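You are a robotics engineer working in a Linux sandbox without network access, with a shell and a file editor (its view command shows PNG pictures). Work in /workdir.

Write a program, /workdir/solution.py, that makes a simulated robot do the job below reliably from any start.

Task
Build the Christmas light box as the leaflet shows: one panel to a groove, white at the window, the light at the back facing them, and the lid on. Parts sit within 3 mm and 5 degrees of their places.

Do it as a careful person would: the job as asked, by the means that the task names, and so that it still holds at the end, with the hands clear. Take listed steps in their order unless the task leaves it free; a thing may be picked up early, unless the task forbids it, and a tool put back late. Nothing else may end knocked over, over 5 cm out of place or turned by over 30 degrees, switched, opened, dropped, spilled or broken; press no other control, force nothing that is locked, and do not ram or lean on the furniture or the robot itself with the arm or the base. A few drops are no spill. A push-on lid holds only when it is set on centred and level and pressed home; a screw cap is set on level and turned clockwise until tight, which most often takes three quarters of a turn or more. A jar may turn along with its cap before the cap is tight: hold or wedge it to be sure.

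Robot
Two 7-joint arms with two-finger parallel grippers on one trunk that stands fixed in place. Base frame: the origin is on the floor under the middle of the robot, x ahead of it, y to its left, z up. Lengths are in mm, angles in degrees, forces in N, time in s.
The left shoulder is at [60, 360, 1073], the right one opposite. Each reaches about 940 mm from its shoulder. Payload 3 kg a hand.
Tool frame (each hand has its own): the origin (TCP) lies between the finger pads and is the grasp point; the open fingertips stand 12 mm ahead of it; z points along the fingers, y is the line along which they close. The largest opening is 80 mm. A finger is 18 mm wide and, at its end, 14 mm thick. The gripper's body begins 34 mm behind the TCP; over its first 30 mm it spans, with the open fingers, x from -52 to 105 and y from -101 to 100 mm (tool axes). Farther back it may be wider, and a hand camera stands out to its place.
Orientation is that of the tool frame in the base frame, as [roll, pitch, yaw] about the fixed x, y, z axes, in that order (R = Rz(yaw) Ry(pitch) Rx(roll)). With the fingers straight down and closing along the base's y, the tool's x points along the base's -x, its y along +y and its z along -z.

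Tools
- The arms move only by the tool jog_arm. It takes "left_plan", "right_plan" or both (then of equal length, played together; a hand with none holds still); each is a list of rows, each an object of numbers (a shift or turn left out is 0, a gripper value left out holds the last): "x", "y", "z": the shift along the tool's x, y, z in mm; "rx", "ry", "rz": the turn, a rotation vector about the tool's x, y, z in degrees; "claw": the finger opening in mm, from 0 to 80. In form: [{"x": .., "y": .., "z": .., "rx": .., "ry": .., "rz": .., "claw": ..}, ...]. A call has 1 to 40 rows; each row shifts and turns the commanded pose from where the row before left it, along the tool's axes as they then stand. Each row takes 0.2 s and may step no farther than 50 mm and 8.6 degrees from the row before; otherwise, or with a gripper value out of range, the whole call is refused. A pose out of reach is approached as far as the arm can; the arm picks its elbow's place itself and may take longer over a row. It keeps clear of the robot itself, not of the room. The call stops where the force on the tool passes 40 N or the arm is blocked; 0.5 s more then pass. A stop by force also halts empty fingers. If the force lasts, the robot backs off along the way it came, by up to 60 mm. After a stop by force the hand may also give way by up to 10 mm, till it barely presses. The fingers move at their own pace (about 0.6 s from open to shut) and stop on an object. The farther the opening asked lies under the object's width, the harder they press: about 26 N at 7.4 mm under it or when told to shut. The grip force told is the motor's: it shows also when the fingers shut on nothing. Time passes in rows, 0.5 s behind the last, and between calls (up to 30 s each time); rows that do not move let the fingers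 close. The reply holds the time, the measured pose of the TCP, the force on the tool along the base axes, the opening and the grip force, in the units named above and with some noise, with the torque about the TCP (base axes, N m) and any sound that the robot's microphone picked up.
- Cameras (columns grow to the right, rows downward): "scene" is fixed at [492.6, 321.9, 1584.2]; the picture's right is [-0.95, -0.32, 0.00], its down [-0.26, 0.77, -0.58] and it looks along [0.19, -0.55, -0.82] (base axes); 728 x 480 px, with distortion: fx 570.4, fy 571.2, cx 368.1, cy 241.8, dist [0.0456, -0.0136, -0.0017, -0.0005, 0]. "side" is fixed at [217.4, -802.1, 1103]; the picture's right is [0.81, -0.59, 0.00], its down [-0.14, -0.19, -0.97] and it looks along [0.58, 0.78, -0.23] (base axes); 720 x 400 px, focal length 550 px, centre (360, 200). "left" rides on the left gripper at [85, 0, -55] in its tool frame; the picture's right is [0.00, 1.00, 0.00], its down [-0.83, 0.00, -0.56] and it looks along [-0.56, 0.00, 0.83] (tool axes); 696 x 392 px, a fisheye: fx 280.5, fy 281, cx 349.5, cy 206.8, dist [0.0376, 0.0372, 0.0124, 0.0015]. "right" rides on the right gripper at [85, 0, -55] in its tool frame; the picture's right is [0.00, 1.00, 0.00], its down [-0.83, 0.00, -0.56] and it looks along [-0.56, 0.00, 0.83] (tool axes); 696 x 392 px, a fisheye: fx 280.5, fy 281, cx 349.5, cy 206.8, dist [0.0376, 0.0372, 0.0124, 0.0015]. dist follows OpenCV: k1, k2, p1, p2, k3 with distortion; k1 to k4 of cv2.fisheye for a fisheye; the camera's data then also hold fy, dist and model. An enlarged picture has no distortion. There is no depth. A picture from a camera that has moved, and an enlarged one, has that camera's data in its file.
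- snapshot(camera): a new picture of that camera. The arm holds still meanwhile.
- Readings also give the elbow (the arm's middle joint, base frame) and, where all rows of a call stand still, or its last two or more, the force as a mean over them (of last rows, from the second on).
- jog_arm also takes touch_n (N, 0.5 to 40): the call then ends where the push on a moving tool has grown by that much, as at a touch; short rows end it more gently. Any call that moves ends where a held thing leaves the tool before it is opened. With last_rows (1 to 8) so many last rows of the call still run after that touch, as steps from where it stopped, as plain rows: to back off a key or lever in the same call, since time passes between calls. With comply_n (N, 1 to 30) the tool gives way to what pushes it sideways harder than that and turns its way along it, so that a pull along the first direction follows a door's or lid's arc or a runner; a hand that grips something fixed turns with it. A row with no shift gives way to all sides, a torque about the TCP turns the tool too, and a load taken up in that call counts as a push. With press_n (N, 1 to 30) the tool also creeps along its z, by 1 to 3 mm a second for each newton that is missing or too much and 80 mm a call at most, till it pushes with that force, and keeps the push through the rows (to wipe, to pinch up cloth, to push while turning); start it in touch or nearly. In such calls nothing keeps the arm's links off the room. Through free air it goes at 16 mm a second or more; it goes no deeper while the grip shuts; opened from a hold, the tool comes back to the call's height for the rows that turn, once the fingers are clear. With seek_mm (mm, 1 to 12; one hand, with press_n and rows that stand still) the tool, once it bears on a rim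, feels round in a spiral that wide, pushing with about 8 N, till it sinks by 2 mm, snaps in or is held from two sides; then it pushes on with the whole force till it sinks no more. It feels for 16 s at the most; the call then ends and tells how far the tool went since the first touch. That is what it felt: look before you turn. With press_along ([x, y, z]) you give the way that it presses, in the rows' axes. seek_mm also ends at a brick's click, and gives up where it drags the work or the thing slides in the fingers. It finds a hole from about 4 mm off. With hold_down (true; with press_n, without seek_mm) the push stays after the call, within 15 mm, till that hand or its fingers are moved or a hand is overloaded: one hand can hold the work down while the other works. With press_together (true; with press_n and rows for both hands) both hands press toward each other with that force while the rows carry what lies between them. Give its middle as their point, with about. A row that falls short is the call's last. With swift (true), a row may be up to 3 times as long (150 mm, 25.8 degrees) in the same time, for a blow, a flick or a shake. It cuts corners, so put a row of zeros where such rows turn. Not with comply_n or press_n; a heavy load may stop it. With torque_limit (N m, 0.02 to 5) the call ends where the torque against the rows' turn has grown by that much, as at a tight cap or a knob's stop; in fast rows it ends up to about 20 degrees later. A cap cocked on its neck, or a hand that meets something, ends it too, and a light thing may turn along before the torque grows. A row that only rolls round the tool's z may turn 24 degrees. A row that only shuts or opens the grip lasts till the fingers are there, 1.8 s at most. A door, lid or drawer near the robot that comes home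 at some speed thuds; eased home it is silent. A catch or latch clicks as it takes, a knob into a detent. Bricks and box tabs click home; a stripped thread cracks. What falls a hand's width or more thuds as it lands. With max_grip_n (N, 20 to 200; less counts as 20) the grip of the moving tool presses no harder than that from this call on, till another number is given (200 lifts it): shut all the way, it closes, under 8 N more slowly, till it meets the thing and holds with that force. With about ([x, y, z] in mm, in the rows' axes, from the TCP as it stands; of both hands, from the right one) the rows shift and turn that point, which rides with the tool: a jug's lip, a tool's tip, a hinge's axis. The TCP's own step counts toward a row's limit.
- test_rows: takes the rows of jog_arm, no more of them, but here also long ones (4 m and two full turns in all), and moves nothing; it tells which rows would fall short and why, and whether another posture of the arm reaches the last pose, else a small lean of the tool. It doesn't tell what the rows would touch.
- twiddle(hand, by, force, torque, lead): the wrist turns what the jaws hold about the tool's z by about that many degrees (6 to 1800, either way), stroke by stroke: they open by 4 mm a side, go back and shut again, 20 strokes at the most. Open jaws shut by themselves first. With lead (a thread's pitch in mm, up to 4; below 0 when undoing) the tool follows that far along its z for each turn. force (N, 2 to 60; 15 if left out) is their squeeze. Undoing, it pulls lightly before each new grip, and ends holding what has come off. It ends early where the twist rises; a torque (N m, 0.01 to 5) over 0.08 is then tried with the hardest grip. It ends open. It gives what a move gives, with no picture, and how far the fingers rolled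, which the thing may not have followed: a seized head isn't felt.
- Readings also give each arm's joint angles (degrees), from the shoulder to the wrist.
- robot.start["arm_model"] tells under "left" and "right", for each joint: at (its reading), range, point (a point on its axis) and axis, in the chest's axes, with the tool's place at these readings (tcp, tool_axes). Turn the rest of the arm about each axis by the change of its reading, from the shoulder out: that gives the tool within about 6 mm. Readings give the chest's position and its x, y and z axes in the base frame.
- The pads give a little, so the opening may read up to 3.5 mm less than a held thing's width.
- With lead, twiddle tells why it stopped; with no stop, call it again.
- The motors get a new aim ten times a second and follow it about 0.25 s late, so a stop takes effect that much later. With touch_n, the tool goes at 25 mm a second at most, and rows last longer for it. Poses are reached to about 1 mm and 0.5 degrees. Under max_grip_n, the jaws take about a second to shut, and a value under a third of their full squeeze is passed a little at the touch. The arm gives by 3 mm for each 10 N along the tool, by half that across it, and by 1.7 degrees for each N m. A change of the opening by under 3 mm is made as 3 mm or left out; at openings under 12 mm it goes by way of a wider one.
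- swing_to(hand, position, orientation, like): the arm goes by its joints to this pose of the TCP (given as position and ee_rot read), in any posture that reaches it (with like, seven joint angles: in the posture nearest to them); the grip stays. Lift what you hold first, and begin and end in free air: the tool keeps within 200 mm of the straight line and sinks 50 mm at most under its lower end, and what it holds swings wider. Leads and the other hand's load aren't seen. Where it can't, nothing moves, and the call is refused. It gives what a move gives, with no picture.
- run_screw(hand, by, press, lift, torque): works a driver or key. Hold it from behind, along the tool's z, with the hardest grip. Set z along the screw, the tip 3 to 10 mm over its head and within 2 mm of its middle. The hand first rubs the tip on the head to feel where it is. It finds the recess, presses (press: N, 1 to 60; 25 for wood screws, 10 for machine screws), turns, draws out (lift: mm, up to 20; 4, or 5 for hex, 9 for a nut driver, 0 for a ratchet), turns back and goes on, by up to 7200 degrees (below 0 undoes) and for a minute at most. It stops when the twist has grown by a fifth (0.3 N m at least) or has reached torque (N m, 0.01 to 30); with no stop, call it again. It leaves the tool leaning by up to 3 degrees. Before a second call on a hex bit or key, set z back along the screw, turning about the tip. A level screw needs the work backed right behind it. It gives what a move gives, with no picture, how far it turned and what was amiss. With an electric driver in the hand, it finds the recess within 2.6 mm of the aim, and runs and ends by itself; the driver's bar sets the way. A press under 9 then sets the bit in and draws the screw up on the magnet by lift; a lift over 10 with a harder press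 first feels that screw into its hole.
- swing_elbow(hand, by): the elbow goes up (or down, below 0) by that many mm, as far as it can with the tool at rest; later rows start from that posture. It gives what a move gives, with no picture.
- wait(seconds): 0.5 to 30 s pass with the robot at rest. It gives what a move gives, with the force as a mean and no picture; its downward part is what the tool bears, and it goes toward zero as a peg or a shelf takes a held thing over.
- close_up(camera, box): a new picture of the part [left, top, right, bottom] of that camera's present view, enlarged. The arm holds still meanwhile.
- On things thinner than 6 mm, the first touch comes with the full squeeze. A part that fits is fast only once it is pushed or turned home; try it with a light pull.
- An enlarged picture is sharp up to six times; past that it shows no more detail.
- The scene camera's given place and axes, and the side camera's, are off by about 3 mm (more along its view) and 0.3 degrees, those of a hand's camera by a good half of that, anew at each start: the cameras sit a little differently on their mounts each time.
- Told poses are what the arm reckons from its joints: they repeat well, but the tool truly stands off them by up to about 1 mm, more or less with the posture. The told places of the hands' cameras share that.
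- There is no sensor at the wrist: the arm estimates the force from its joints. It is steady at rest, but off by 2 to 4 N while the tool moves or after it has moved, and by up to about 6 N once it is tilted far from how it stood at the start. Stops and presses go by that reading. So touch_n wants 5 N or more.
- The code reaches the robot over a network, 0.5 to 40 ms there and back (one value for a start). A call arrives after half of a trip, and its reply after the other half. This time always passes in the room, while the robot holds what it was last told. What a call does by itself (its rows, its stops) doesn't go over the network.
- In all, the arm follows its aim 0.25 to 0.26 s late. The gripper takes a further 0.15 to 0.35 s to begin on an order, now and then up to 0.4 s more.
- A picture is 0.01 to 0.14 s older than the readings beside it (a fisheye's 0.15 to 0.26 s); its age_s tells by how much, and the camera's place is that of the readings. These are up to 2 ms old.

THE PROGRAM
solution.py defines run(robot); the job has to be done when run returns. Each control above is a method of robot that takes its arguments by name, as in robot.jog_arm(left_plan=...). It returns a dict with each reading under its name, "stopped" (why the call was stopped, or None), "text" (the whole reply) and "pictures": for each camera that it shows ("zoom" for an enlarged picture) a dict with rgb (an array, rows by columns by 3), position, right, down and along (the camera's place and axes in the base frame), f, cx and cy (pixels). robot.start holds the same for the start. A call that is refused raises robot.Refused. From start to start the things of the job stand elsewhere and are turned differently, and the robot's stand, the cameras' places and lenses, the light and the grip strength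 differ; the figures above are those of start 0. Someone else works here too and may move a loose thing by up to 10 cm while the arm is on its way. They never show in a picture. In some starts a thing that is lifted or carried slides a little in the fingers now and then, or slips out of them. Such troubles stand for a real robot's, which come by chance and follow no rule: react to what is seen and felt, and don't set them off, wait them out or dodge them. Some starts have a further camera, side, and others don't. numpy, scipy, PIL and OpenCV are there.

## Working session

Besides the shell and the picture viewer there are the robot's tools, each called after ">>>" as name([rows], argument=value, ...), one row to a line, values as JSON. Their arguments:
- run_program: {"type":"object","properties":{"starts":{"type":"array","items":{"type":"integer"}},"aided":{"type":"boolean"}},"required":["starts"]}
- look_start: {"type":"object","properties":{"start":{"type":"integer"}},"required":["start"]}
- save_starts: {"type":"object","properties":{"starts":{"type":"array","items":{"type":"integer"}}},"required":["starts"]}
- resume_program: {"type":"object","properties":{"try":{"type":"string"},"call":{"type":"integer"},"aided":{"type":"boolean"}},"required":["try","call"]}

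Start 0 reads:
time: 0.0
left_position: [479.9, 66.0, 1040.7]
left_ee_rot: [180.0, -0.1, 179.9]
left_contact_force: [0.0, 0.0, 0.0]
left_moment: [0.0, 0.0, 0.0]
left_width: 80.0
left_gripper_force: 0.2
left_joint angles: [27.7, -4.0, 7.2, 127.9, 0.6, 56.1, 34.4]
left_elbow: [108.0, 322.9, 1393.9]
right_position: [506.7, -371.9, 1080.5]
right_ee_rot: [-180.0, 0.0, -180.0]
right_contact_force: [0.0, 0.0, 0.0]
right_moment: [0.0, 0.0, 0.0]
right_width: 80.0
right_gripper_force: 0.1
right_joint angles: [-1.0, -17.7, -0.4, 136.4, -0.2, 61.4, -1.3]
right_elbow: [41.9, -360.1, 1398.8]
chest position: [-0.0, -0.1, 1073.0]
chest axes: [[1.0, 0.0, 0.0], [0.0, 1.0, 0.0], [0.0, 0.0, 1.0]]
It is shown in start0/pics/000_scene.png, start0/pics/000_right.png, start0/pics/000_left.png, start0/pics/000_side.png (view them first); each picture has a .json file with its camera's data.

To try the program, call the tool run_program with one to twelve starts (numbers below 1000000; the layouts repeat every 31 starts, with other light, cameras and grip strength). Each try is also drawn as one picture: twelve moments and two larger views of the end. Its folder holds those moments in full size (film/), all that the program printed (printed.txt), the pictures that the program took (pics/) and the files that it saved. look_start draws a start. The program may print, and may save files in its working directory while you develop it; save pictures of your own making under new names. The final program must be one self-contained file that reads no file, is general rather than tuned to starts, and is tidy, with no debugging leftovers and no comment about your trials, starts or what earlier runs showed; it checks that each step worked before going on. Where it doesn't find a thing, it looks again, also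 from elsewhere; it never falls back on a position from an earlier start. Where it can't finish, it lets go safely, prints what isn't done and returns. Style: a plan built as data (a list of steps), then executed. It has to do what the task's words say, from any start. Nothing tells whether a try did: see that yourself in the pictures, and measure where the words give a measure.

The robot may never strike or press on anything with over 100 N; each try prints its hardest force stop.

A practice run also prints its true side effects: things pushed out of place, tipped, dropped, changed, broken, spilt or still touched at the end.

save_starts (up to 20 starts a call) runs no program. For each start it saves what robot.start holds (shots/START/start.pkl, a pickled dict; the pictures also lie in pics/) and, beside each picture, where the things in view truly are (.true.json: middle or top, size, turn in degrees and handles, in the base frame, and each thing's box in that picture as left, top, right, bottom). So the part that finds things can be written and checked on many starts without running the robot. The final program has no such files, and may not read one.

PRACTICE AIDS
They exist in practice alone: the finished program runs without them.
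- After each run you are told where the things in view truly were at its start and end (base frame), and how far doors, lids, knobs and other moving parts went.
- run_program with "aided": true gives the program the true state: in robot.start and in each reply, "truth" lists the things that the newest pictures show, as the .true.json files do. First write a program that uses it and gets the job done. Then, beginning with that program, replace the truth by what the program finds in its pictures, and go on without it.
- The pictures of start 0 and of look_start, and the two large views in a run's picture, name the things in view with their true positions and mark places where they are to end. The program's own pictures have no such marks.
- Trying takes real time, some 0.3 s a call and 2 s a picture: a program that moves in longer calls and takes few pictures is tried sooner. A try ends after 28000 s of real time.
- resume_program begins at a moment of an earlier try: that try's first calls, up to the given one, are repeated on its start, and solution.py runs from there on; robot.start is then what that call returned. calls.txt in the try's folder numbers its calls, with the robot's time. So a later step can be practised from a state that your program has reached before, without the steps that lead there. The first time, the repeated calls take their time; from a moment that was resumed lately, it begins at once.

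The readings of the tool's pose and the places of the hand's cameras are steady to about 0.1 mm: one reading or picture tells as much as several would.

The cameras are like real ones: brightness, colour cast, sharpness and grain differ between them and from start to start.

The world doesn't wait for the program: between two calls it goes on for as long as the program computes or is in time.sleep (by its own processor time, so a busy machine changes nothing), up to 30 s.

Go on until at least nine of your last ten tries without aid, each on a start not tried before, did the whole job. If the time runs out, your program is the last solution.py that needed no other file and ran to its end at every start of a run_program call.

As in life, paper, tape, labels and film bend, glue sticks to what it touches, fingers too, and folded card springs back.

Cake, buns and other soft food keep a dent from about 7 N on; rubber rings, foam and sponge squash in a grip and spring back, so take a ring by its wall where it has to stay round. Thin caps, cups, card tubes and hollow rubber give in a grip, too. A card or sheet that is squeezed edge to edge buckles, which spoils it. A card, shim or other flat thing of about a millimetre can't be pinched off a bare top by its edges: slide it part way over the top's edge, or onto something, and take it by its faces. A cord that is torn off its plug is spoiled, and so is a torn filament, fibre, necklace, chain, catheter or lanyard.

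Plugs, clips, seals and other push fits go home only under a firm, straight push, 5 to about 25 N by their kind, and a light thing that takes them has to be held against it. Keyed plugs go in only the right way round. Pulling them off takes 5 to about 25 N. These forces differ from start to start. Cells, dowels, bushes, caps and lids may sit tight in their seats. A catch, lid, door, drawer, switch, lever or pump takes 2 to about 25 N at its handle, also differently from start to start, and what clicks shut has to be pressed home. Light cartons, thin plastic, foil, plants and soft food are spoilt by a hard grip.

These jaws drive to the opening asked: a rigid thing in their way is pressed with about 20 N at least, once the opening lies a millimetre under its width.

```bash
cd /workdir; ls -laR . | head -50; cat start0/pics/*.json | head -150; nproc; free -g; python3 -c "import cv2, numpy, scipy; print(cv2.__version__, numpy.__version__, scipy.__version__)"
```

```text
.:
total 16
drwxr-xr-x  4 agent agent 4096 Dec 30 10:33 .
drwxr-xr-x 22 root  root  4096 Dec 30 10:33 ..
drwxr-xr-x  2 agent agent 4096 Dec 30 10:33 pics
drwxr-xr-x  3 agent agent 4096 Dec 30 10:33 start0

./pics:
total 8
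drwxr-xr-x 2 agent agent 4096 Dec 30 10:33 .
drwxr-xr-x 4 agent agent 4096 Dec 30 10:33 ..

./start0:
total 12
drwxr-xr-x 3 agent agent 4096 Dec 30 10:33 .
drwxr-xr-x 4 agent agent 4096 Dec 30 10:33 ..
drwxr-xr-x 2 agent agent 4096 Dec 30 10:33 pics

./start0/pics:
total 1768
drwxr-xr-x 2 agent agent   4096 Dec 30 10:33 .
drwxr-xr-x 3 agent agent   4096 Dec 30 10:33 ..
-rw-r--r-- 1 agent agent    267 Jan  1  1970 000_left.json
-rw-r--r-- 1 agent agent 393327 Jan  1  1970 000_left.png
-rw-r--r-- 1 agent agent    268 Jan  1  1970 000_right.json
-rw-r--r-- 1 agent agent 415700 Jan  1  1970 000_right.png
-rw-r--r-- 1 agent agent    276 Jan  1  1970 000_scene.json
-rw-r--r-- 1 agent agent 513459 Jan  1  1970 000_scene.png
-rw-r--r-- 1 agent agent    197 Jan  1  1970 000_side.json
-rw-r--r-- 1 agent agent 451075 Jan  1  1970 000_side.png
{"position": [394.5, 67.1, 1095.8], "right": [0.0004, 1.0, 0.0001], "down": [0.8266, -0.0004, 0.5628], "along": [0.5628, -0.0001, -0.8266], "f": 280.5, "cx": 349.5, "cy": 206.8, "fy": 281.0, "dist": [0.0376, 0.0372, 0.0124, 0.0015], "model": "fisheye", "age_s": 0.21}{"position": [421.9, -371.5, 1136.3], "right": [-0.0011, 1.0, -0.0008], "down": [0.8266, 0.0015, 0.5629], "along": [0.5629, -0.0, -0.8266], "f": 280.5, "cx": 349.5, "cy": 206.8, "fy": 281.0, "dist": [0.0376, 0.0372, 0.0124, 0.0015], "model": "fisheye", "age_s": 0.232}{"position": [492.6, 321.9, 1584.2], "right": [-0.9469, -0.3216, 0.0], "down": [-0.2624, 0.7724, -0.5784], "along": [0.186, -0.5476, -0.8158], "f": 570.4, "cx": 368.1, "cy": 241.8, "fy": 571.2, "dist": [0.0456, -0.0136, -0.0017, -0.0005, 0], "model": "radial", "age_s": 0.082}{"position": [217.4, -802.1, 1103.0], "right": [0.8063, -0.5915, 0.0], "down": [-0.1359, -0.1852, -0.9733], "along": [0.5757, 0.7847, -0.2297], "f":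 549.5, "cx": 360.0, "cy": 200.0, "age_s": 0.042}2
               total        used        free      shared  buff/cache   available
Mem:               3           0           3           0           0           3
Swap:              0           0           0
4.12.0 2.3.5 1.16.1
```

View /workdir/start0/pics/000_scene.png

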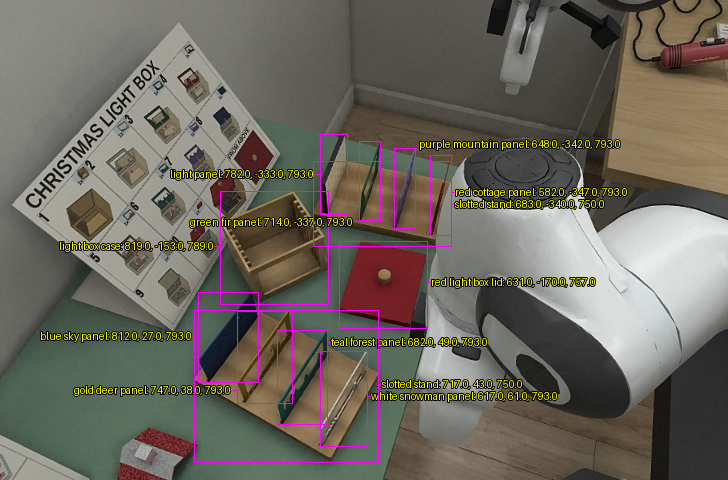

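View /workdir/start0/pics/000_right.png

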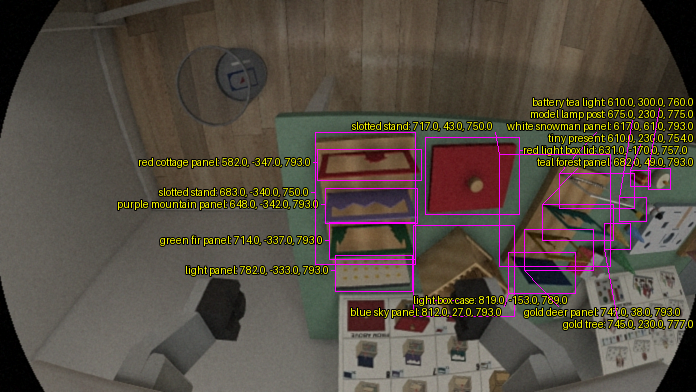

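View /workdir/start0/pics/000_left.png

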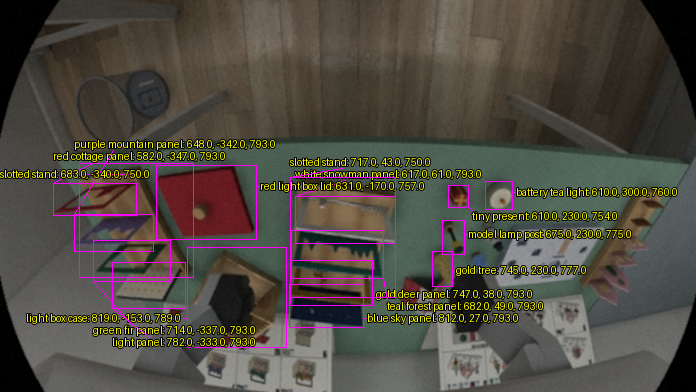

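View /workdir/start0/pics/000_side.png

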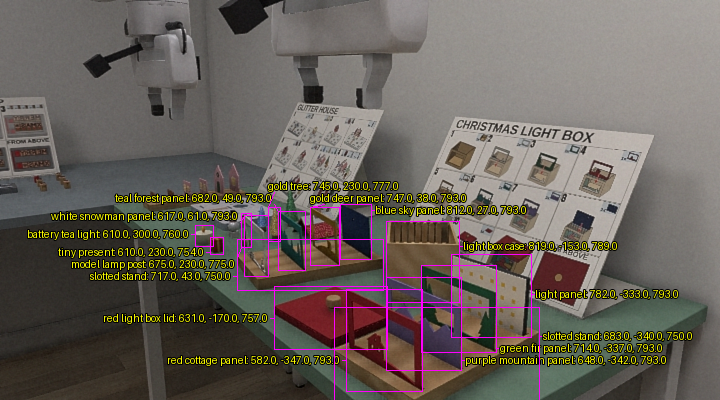

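>>> save_starts(starts=[0,1,2,3,4,5,6,7,8,9,10,11,12,13,14,15])

```text
shots/0: start.pkl, pics/000_scene.true.json, pics/000_right.true.json, pics/000_left.true.json, pics/000_side.true.json
shots/1: start.pkl, pics/000_scene.true.json, pics/000_right.true.json, pics/000_left.true.json, pics/000_side.true.json
shots/2: start.pkl, pics/000_scene.true.json, pics/000_right.true.json, pics/000_left.true.json, pics/000_side.true.json
shots/3: start.pkl, pics/000_scene.true.json, pics/000_right.true.json, pics/000_left.true.json, pics/000_side.true.json
shots/4: start.pkl, pics/000_scene.true.json, pics/000_right.true.json, pics/000_left.true.json, pics/000_side.true.json
shots/5: start.pkl, pics/000_scene.true.json, pics/000_right.true.json, pics/000_left.true.json, pics/000_side.true.json
shots/6: start.pkl, pics/000_scene.true.json, pics/000_right.true.json, pics/000_left.true.json, pics/000_side.true.json
shots/7: start.pkl, pics/000_scene.true.json, pics/000_right.true.json, pics/000_left.true.json, pics/000_side.true.json
shots/8: start.pkl, pics/000_scene.true.json, pics/000_right.true.json, pics/000_left.true.json, pics/000_side.true.json
shots/9: start.pkl, pics/000_scene.true.json, pics/000_right.true.json, pics/000_left.true.json, pics/000_side.true.json
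shots/10: start.pkl, pics/000_scene.true.json, pics/000_right.true.json, pics/000_left.true.json, pics/000_side.true.json
shots/11: start.pkl, pics/000_scene.true.json, pics/000_right.true.json, pics/000_left.true.json, pics/000_side.true.json
shots/12: start.pkl, pics/000_scene.true.json, pics/000_right.true.json, pics/000_left.true.json, pics/000_side.true.json
shots/13: start.pkl, pics/000_scene.true.json, pics/000_right.true.json, pics/000_left.true.json, pics/000_side.true.json
shots/14: start.pkl, pics/000_scene.true.json, pics/000_right.true.json, pics/000_left.true.json, pics/000_side.true.json
shots/15: start.pkl, pics/000_scene.true.json, pics/000_right.true.json, pics/000_left.true.json, pics/000_side.true.json
```

```bash
cd /workdir; ls shots/0 shots/0/pics; python3 -c "
import pickle,json
d=pickle.load(open('shots/0/start.pkl','rb'))
for k,v in d.items():
    if k=='pictures':
        for c,p in v.items(): print(c,{a:(b if a!='rgb' else b.shape) for a,b in p.items()})
    else: print(k,repr(v))
"; cat shots/0/pics/000_scene.true.json
```

```text
shots/0:
pics
start.pkl

shots/0/pics:
000_left.json
000_left.png
000_left.true.json
000_right.json
000_right.png
000_right.true.json
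000_scene.json
000_scene.png
000_scene.true.json
000_side.json
000_side.png
000_side.true.json
stopped None
text 'time: 0.0\nleft_position: [479.9, 66.0, 1040.7]\nleft_ee_rot: [180.0, -0.1, 179.9]\nleft_contact_force: [0.0, 0.0, 0.0]\nleft_moment: [0.0, 0.0, 0.0]\nleft_width: 80.0\nleft_gripper_force: 0.2\nleft_joint angles: [27.7, -4.0, 7.2, 127.9, 0.6, 56.1, 34.4]\nleft_elbow: [108.0, 322.9, 1393.9]\nright_position: [506.7, -371.9, 1080.5]\nright_ee_rot: [-180.0, 0.0, -180.0]\nright_contact_force: [0.0, 0.0, 0.0]\nright_moment: [0.0, 0.0, 0.0]\nright_width: 80.0\nright_gripper_force: 0.1\nright_joint angles: [-1.0, -17.7, -0.4, 136.4, -0.2, 61.4, -1.3]\nright_elbow: [41.9, -360.1, 1398.8]\nchest position: [-0.0, -0.1, 1073.0]\nchest axes: [[1.0, 0.0, 0.0], [0.0, 1.0, 0.0], [0.0, 0.0, 1.0]]'
time 0.0
left_position [479.9, 66.0, 1040.7]
left_ee_rot [180.0, -0.1, 179.9]
left_contact_force [0.0, 0.0, 0.0]
left_moment [0.0, 0.0, 0.0]
left_width 80.0
left_gripper_force 0.2
left_joint angles [27.7, -4.0, 7.2, 127.9, 0.6, 56.1, 34.4]
left_elbow [108.0, 322.9, 1393.9]
right_position [506.7, -371.9, 1080.5]
right_ee_rot [-180.0, 0.0, -180.0]
right_contact_force [0.0, 0.0, 0.0]
right_moment [0.0, 0.0, 0.0]
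right_width 80.0
right_gripper_force 0.1
right_joint angles [-1.0, -17.7, -0.4, 136.4, -0.2, 61.4, -1.3]
right_elbow [41.9, -360.1, 1398.8]
chest position [-0.0, -0.1, 1073.0]
chest axes [[1.0, 0.0, 0.0], [0.0, 1.0, 0.0], [0.0, 0.0, 1.0]]
scene {'position': array([ 492.6,  321.9, 1584.2]), 'right': array([-0.9469, -0.3216,  0.    ]), 'down': array([-0.2624,  0.7724, -0.5784]), 'along': array([ 0.186 , -0.5476, -0.8158]), 'f': 570.4, 'cx': 368.1, 'cy': 241.8, 'fy': 571.2, 'dist': array([ 0.0456, -0.0136, -0.0017, -0.0005,  0.    ]), 'model': 'radial', 'age_s': 0.082, 'rgb': (480, 728, 3)}
right {'position': array([ 421.9, -371.5, 1136.3]), 'right': array([-1.1e-03,  1.0e+00, -8.0e-04]), 'down': array([0.8266, 0.0015, 0.5629]), 'along': array([ 0.5629, -0.    , -0.8266]), 'f': 280.5, 'cx': 349.5, 'cy': 206.8, 'fy': 281.0, 'dist': array([0.0376, 0.0372, 0.0124, 0.0015]), 'model': 'fisheye', 'age_s': 0.232, 'rgb': (392, 696, 3)}
left {'position': array([ 394.5,   67.1, 1095.8]), 'right': array([4.e-04, 1.e+00, 1.e-04]), 'down': array([ 8.266e-01, -4.000e-04,  5.628e-01]), 'along': array([ 5.628e-01, -1.000e-04, -8.266e-01]), 'f': 280.5, 'cx': 349.5, 'cy': 206.8, 'fy': 281.0, 'dist': array([0.0376, 0.0372, 0.0124, 0.0015]), 'model': 'fisheye', 'age_s': 0.21, 'rgb': (392, 696, 3)}
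side {'position': array([ 217.4, -802.1, 1103. ]), 'right': array([ 0.8063, -0.5915,  0.    ]), 'down': array([-0.1359, -0.1852, -0.9733]), 'along': array([ 0.5757,  0.7847, -0.2297]), 'f': 549.5, 'cx': 360.0, 'cy': 200.0, 'age_s': 0.042, 'rgb': (400, 720, 3)}
arm_model {'left': {'at': [27.69, -4.01, 7.19, 127.94, 0.62, 56.11, 34.44], 'range': [[-164.0, 164.0], [-99.0, 99.0], [-164.0, 164.0], [6.0, 174.0], [-164.0, 164.0], [-33.0, 179.0], [-209.0, 119.0]], 'point': [[60.0, 360.0, 0.0], [60.0, 360.0, 0.0], [40.4, 370.3, 315.2], [107.9, 323.2, 321.0], [407.8, 115.8, 174.9], [407.8, 115.8, 174.9], [480.2, 66.0, 67.8]], 'axis': [[0.0, 0.0, -1.0], [0.4647, 0.8855, 0.0], [0.062, -0.0325, -0.9975], [0.5716, 0.8205, 0.0088], [-0.6833, 0.4701, 0.5586], [0.5667, 0.8239, -0.0002], [0.0011, -0.0005, 1.0]], 'slides': [False, False, False, False, False, False, False], 'tcp': [480.1, 66.1, -32.2], 'tool_axes': [[-1.0, 0.0014, 0.0011], [0.0014, 1.0, 0.0005], [-0.0011, 0.0005, -1.0]]}, 'right': {'at': [-1.03, -17.74, -0.43, 136.36, -0.2, 61.42, -1.34], 'range': [[-164.0, 164.0], [-99.0, 99.0], [-164.0, 164.0], [6.0, 174.0], [-164.0, 164.0], [-33.0, 179.0], [-209.0, 119.0]], 'point': [[60.0, -360.0, 0.0], [60.0, -360.0, 0.0], [-36.3, -358.3, 301.0], [42.3, -360.3, 326.1], [418.8, -369.5, 214.6], [418.8, -369.5, 214.6], [506.7, -371.6, 107.5]], 'axis': [[0.0, 0.0, 1.0], [0.018, 0.9998, 0.0], [-0.3046, 0.0055, 0.9525], [0.0251, 0.9997, 0.0023], [0.8776, -0.0209, -0.479], [0.0235, 0.9997, -0.0007], [-0.0007, -0.0007, -1.0]], 'slides': [False, False, False, False, False, False, False], 'tcp': [506.6, -371.7, 7.5], 'tool_axes': [[-1.0, 0.0001, 0.0007], [0.0001, 1.0, -0.0007], [-0.0007, -0.0007, -1.0]]}}
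{"time_s": 0.0, "things": [{"name": "light box case", "centre": [819.0, -153.0, 789.0], "size": [133.0, 112.0, 98.0], "yaw": -130.0, "tilt": 0, "foot_top_z": [740.0, 838.0], "box": [220, 191, 328, 304]}, {"name": "white snowman panel", "centre": [617.0, 61.0, 793.0], "size": [124.0, 2.0, 92.0], "yaw": -100.0, "tilt": 3, "foot_top_z": [747.0, 839.0], "box": [320, 351, 367, 446]}, {"name": "green fir panel", "centre": [714.0, -337.0, 793.0], "size": [124.0, 2.0, 92.0], "yaw": -86.0, "tilt": 3, "foot_top_z": [747.0, 839.0], "box": [359, 141, 380, 220]}, {"name": "red cottage panel", "centre": [582.0, -347.0, 793.0], "size": [124.0, 2.0, 92.0], "yaw": -86.0, "tilt": 3, "foot_top_z": [747.0, 839.0], "box": [430, 155, 451, 235]}, {"name": "gold deer panel", "centre": [747.0, 38.0, 793.0], "size": [124.0, 2.0, 92.0], "yaw": -100.0, "tilt": 3, "foot_top_z": [747.0, 839.0], "box": [237, 311, 292, 403]}, {"name": "teal forest panel", "centre": [682.0, 49.0, 793.0], "size": [124.0, 2.0, 92.0], "yaw": -100.0, "tilt": 3, "foot_top_z": [747.0, 839.0], "box": [277, 330, 327, 424]}, {"name": "purple mountain panel", "centre": [648.0, -342.0, 793.0], "size": [124.0, 2.0, 92.0], "yaw": -86.0, "tilt": 3, "foot_top_z": [747.0, 839.0], "box": [394, 148, 415, 228]}, {"name": "blue sky panel", "centre": [812.0, 27.0, 793.0], "size": [124.0, 2.0, 92.0], "yaw": -100.0, "tilt": 3, "foot_top_z": [747.0, 839.0], "box": [198, 292, 258, 382]}, {"name": "light panel", "centre": [782.0, -333.0, 793.0], "size": [124.0, 10.0, 92.0], "yaw": -86.0, "tilt": 0, "foot_top_z": [747.0, 839.0], "box": [320, 134, 347, 214]}, {"name": "red light box lid", "centre": [631.0, -170.0, 757.0], "size": [141.0, 120.0, 34.0], "yaw": -85.0, "tilt": 0, "foot_top_z": [740.0, 774.0], "box": [339, 241, 427, 328]}, {"name": "tiny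 present", "centre": [610.0, 230.0, 754.0], "size": [20.0, 20.0, 28.0], "yaw": -90.0, "tilt": 0, "foot_top_z": [740.0, 768.0]}, {"name": "model lamp post", "centre": [675.0, 230.0, 775.0], "size": [18.0, 18.0, 70.0], "yaw": -90.0, "tilt": 0, "foot_top_z": [740.0, 810.0]}, {"name": "slotted stand", "centre": [683.0, -340.0, 750.0], "size": [142.0, 240.0, 20.0], "yaw": -86.0, "tilt": 0, "foot_top_z": [740.0, 760.0], "box": [313, 161, 451, 246]}, {"name": "slotted stand", "centre": [717.0, 43.0, 750.0], "size": [142.0, 240.0, 20.0], "yaw": -100.0, "tilt": 0, "foot_top_z": [740.0, 760.0], "box": [194, 310, 378, 462]}, {"name": "battery tea light", "centre": [610.0, 300.0, 760.0], "size": [37.0, 37.0, 40.0], "yaw": -90.0, "tilt": 0, "foot_top_z": [740.0, 780.0]}, {"name": "gold tree", "centre": [745.0, 230.0, 777.0], "size": [30.0, 30.0, 74.0], "yaw": -90.0, "tilt": 0, "foot_top_z": [740.0, 814.0]}]}
```

>>> save_starts(starts=[16,17,18,19,20,21])

```text
shots/16: start.pkl, pics/000_scene.true.json, pics/000_right.true.json, pics/000_left.true.json, pics/000_side.true.json
shots/17: start.pkl, pics/000_scene.true.json, pics/000_right.true.json, pics/000_left.true.json, pics/000_side.true.json
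shots/18: start.pkl, pics/000_scene.true.json, pics/000_right.true.json, pics/000_left.true.json, pics/000_side.true.json
shots/19: start.pkl, pics/000_scene.true.json, pics/000_right.true.json, pics/000_left.true.json, pics/000_side.true.json
shots/20: start.pkl, pics/000_scene.true.json, pics/000_right.true.json, pics/000_left.true.json, pics/000_side.true.json
shots/21: start.pkl, pics/000_scene.true.json, pics/000_right.true.json, pics/000_left.true.json, pics/000_side.true.json
```

```bash
cd /workdir; python3 -c "
import pickle,json,glob
for s in range(22):
    d=pickle.load(open(f'shots/{s}/start.pkl','rb'))
    T={}
    for f in glob.glob(f'shots/{s}/pics/*.true.json'):
        for t in json.load(open(f))['things']:
            T[(t['name'],tuple(t['centre']))]=t
    print('==',s,[k for k in d if isinstance(d[k],dict)], d['left_position'],d['right_position'],d['chest position'], d['scene']['position'] if 'scene' in d else None)
    for k,t in sorted(T.items()):
        if any(w in k[0] for w in ['panel','light box','stand']): print('   ',t['name'],t['centre'],t['size'],t['yaw'],t['tilt'])
    print('    other:',[(k[0],k[1]) for k in T if not any(w in k[0] for w in ['panel','light box','stand'])])
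" > /tmp/all.txt; head -90 /tmp/all.txt
```

```text
== 0 ['pictures', 'arm_model'] [479.9, 66.0, 1040.7] [506.7, -371.9, 1080.5] [-0.0, -0.1, 1073.0] None
    blue sky panel [812.0, 27.0, 793.0] [124.0, 2.0, 92.0] -100.0 3
    gold deer panel [747.0, 38.0, 793.0] [124.0, 2.0, 92.0] -100.0 3
    green fir panel [714.0, -337.0, 793.0] [124.0, 2.0, 92.0] -86.0 3
    light box case [819.0, -153.0, 789.0] [133.0, 112.0, 98.0] -130.0 0
    light panel [782.0, -333.0, 793.0] [124.0, 10.0, 92.0] -86.0 0
    purple mountain panel [648.0, -342.0, 793.0] [124.0, 2.0, 92.0] -86.0 3
    red cottage panel [582.0, -347.0, 793.0] [124.0, 2.0, 92.0] -86.0 3
    red light box lid [631.0, -170.0, 757.0] [141.0, 120.0, 34.0] -85.0 0
    slotted stand [683.0, -340.0, 750.0] [142.0, 240.0, 20.0] -86.0 0
    slotted stand [717.0, 43.0, 750.0] [142.0, 240.0, 20.0] -100.0 0
    teal forest panel [682.0, 49.0, 793.0] [124.0, 2.0, 92.0] -100.0 3
    white snowman panel [617.0, 61.0, 793.0] [124.0, 2.0, 92.0] -100.0 3
    other: [('tiny present', (610.0, 230.0, 754.0)), ('model lamp post', (675.0, 230.0, 775.0)), ('battery tea light', (610.0, 300.0, 760.0)), ('gold tree', (745.0, 230.0, 777.0))]
== 1 ['pictures', 'arm_model'] [436.5, 544.2, 1024.6] [470.2, -375.6, 1025.5] [-0.0, 0.1, 1072.8] None
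    blue sky panel [823.0, 4.0, 793.0] [124.0, 2.0, 92.0] -90.0 3
    gold deer panel [758.0, 4.0, 793.0] [124.0, 2.0, 92.0] -90.0 3
    green fir panel [763.0, -362.0, 793.0] [124.0, 2.0, 92.0] -100.0 3
    light box case [783.0, -155.0, 789.0] [133.0, 112.0, 98.0] -92.0 0
    light panel [831.0, -373.0, 793.0] [124.0, 10.0, 92.0] -100.0 0
    purple mountain panel [698.0, -351.0, 793.0] [124.0, 2.0, 92.0] -100.0 3
    red cottage panel [633.0, -340.0, 793.0] [124.0, 2.0, 92.0] -100.0 3
    red light box lid [635.0, -173.0, 757.0] [141.0, 120.0, 34.0] -93.0 0
    slotted stand [733.0, -357.0, 750.0] [142.0, 240.0, 20.0] -100.0 0
    teal forest panel [692.0, 4.0, 793.0] [124.0, 2.0, 92.0] -90.0 3
    wall stand [730.0, 675.0, 749.0] [75.0, 270.0, 18.0] -90.0 0
    white snowman panel [626.0, 4.0, 793.0] [124.0, 2.0, 92.0] -90.0 3
    other: [('low wall', (707.0, 675.0, 774.0)), ('battery tea light', (610.0, 300.0, 760.0)), ('low wall', (753.0, 675.0, 774.0)), ('snowy base', (755.0, 470.0, 749.0))]
== 2 ['pictures', 'arm_model'] [654.2, 36.1, 1017.0] [444.4, -439.4, 1029.3] [0.2, 0.1, 1073.0] None
    blue sky panel [836.0, 10.0, 793.0] [124.0, 2.0, 92.0] -96.0 3
    gold deer panel [771.0, 16.0, 793.0] [124.0, 2.0, 92.0] -96.0 3
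    green fir panel [784.0, -376.0, 793.0] [124.0, 2.0, 92.0] -88.0 3
    light box case [808.0, -201.0, 789.0] [133.0, 112.0, 98.0] -148.0 0
    light panel [853.0, -374.0, 793.0] [124.0, 10.0, 92.0] -88.0 0
    purple mountain panel [719.0, -378.0, 793.0] [124.0, 2.0, 92.0] -88.0 3
    red cottage panel [653.0, -380.0, 793.0] [124.0, 2.0, 92.0] -88.0 3
    red light box lid [634.0, -207.0, 757.0] [141.0, 120.0, 34.0] -94.0 0
    slotted stand [740.0, 19.0, 750.0] [142.0, 240.0, 20.0] -96.0 0
    teal forest panel [705.0, 23.0, 793.0] [124.0, 2.0, 92.0] -96.0 3
    white snowman panel [639.0, 29.0, 793.0] [124.0, 2.0, 92.0] -96.0 3
    other: [('model lamp post', (675.0, 180.0, 775.0)), ('gold tree', (745.0, 180.0, 777.0)), ('tiny present', (610.0, 180.0, 754.0)), ('snowman figure', (680.0, 255.0, 770.0)), ('red roof', (840.0, 165.0, 774.0))]
== 3 ['pictures', 'arm_model'] [591.6, 22.4, 1034.3] [467.9, -402.9, 1084.7] [-0.0, -0.0, 1072.9] None
    blue sky panel [785.0, -5.0, 793.0] [124.0, 2.0, 92.0] -96.0 3
    gold deer panel [720.0, 2.0, 793.0] [124.0, 2.0, 92.0] -96.0 3
    green fir panel [753.0, -368.0, 793.0] [124.0, 2.0, 92.0] -93.0 3
    light box case [800.0, -165.0, 789.0] [133.0, 112.0, 98.0] -90.0 0
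    light panel [822.0, -372.0, 793.0] [124.0, 10.0, 92.0] -93.0 0
    purple mountain panel [687.0, -365.0, 793.0] [124.0, 2.0, 92.0] -93.0 3
    red cottage panel [621.0, -361.0, 793.0] [124.0, 2.0, 92.0] -93.0 3
    red light box lid [640.0, -177.0, 757.0] [141.0, 120.0, 34.0] 18.0 0
    slotted stand [690.0, 5.0, 750.0] [142.0, 240.0, 20.0] -96.0 0
    teal forest panel [654.0, 9.0, 793.0] [124.0, 2.0, 92.0] -96.0 3
    white snowman panel [589.0, 16.0, 793.0] [124.0, 2.0, 92.0] -96.0 3
    other: [('model lamp post', (675.0, 230.0, 775.0)), ('tiny present', (610.0, 230.0, 754.0)), ('gold tree', (745.0, 230.0, 777.0)), ('battery tea light', (610.0, 300.0, 760.0)), ('snowman figure', (680.0, 305.0, 770.0))]
== 4 ['pictures', 'arm_model'] [430.6, 557.3, 1045.1] [561.0, -397.3, 1087.7] [0.1, -0.1, 1073.0] None
    blue sky panel [812.0, 67.0, 793.0] [124.0, 2.0, 92.0] -71.0 3
    gold deer panel [750.0, 45.0, 793.0] [124.0, 2.0, 92.0] -71.0 3
    green fir panel [801.0, -328.0, 793.0] [124.0, 2.0, 92.0] -92.0 3
    light box case [796.0, -161.0, 789.0] [133.0, 112.0, 98.0] -94.0 0
    light panel [870.0, -330.0, 793.0] [124.0, 10.0, 92.0] -92.0 0
    purple mountain panel [736.0, -326.0, 793.0] [124.0, 2.0, 92.0] -92.0 3
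    red cottage panel [670.0, -323.0, 793.0] [124.0, 2.0, 92.0] -92.0 3
    red light box lid [640.0, -165.0, 757.0] [141.0, 120.0, 34.0] -90.0 0
    slotted stand [771.0, -327.0, 750.0] [142.0, 240.0, 20.0] -92.0 0
    teal forest panel [688.0, 23.0, 793.0] [124.0, 2.0, 92.0] -71.0 3
    wall stand [730.0, 675.0, 749.0] [75.0, 270.0, 18.0] -90.0 0
    white snowman panel [626.0, 2.0, 793.0] [124.0, 2.0, 92.0] -71.0 3
    other: [('low wall', (707.0, 675.0, 774.0)), ('battery tea light', (610.0, 300.0, 760.0)), ('low wall', (753.0, 675.0, 774.0)), ('snowy base', (755.0, 470.0, 749.0))]
== 5 ['pictures', 'arm_model'] [428.4, 561.6, 1089.1] [414.2, -315.1, 1052.8] [0.1, 0.1, 1072.9] None
    blue sky panel [846.0, 59.0, 793.0] [124.0, 2.0, 92.0] -87.0 3
    gold deer panel [780.0, 56.0, 793.0] [124.0, 2.0, 92.0] -87.0 3
    green fir panel [711.0, -306.0, 793.0] [124.0, 2.0, 92.0] -86.0 3
    light box case [799.0, -141.0, 789.0] [133.0, 112.0, 98.0] 85.0 0
    light panel [779.0, -301.0, 793.0] [124.0, 10.0, 92.0] -86.0 0
    purple mountain panel [645.0, -310.0, 793.0] [124.0, 2.0, 92.0] -86.0 3
    red cottage panel [579.0, -315.0, 793.0] [124.0, 2.0, 92.0] -86.0 3
    red light box lid [633.0, -123.0, 757.0] [141.0, 120.0, 34.0] -90.0 0
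    slotted stand [680.0, -308.0, 750.0] [142.0, 240.0, 20.0] -86.0 0
    teal forest panel [714.0, 53.0, 793.0] [124.0, 2.0, 92.0] -87.0 3
    white snowman panel [648.0, 50.0, 793.0] [124.0, 2.0, 92.0] -87.0 3
    other: [('battery tea light', (610.0, 350.0, 760.0)), ('low wall', (707.0, 725.0, 774.0))]
== 6 ['pictures', 'arm_model'] [435.5, 547.6, 1083.3] [497.5, -436.3, 1116.8] [0.1, 0.1, 1073.0] None
    blue sky panel [805.0, 32.0, 793.0] [124.0, 2.0, 92.0] -104.0 3
    gold deer panel [741.0, 48.0, 793.0] [124.0, 2.0, 92.0] -104.0 3
    green fir panel [758.0, -368.0, 793.0] [124.0, 2.0, 92.0] -97.0 3
    light box case [801.0, -151.0, 789.0] [133.0, 112.0, 98.0] 46.0 0
    light panel [826.0, -376.0, 793.0] [124.0, 10.0, 92.0] -97.0 0
    purple mountain panel [692.0, -360.0, 793.0] [124.0, 2.0, 92.0] -97.0 3
    red cottage panel [627.0, -353.0, 793.0] [124.0, 2.0, 92.0] -97.0 3
    red light box lid [619.0, -167.0, 757.0] [141.0, 120.0, 34.0] 73.0 0
```

```bash
cd /workdir; mkdir -p w; python3 -c "
import cv2,numpy as np
ims=[cv2.imread(f'shots/{s}/pics/000_scene.png') for s in range(22)]
print([i.shape for i in ims])
for k in range(0,22,6):
    sub=[cv2.resize(i,(728,480)) for i in ims[k:k+6]]
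    while len(sub)<6: sub.append(np.zeros_like(sub[0]))
    cv2.imwrite(f'w/m{k}.png',np.vstack([np.hstack(sub[0:2]),np.hstack(sub[2:4]),np.hstack(sub[4:6])]))
"
```

```text
[(480, 728, 3), (480, 728, 3), (480, 728, 3), (480, 728, 3), (480, 728, 3), (480, 728, 3), (480, 728, 3), (480, 728, 3), (480, 728, 3), (480, 728, 3), (480, 728, 3), (480, 728, 3), (480, 728, 3), (480, 728, 3), (480, 728, 3), (480, 728, 3), (480, 728, 3), (480, 728, 3), (480, 728, 3), (480, 728, 3), (480, 728, 3), (480, 728, 3)]
```

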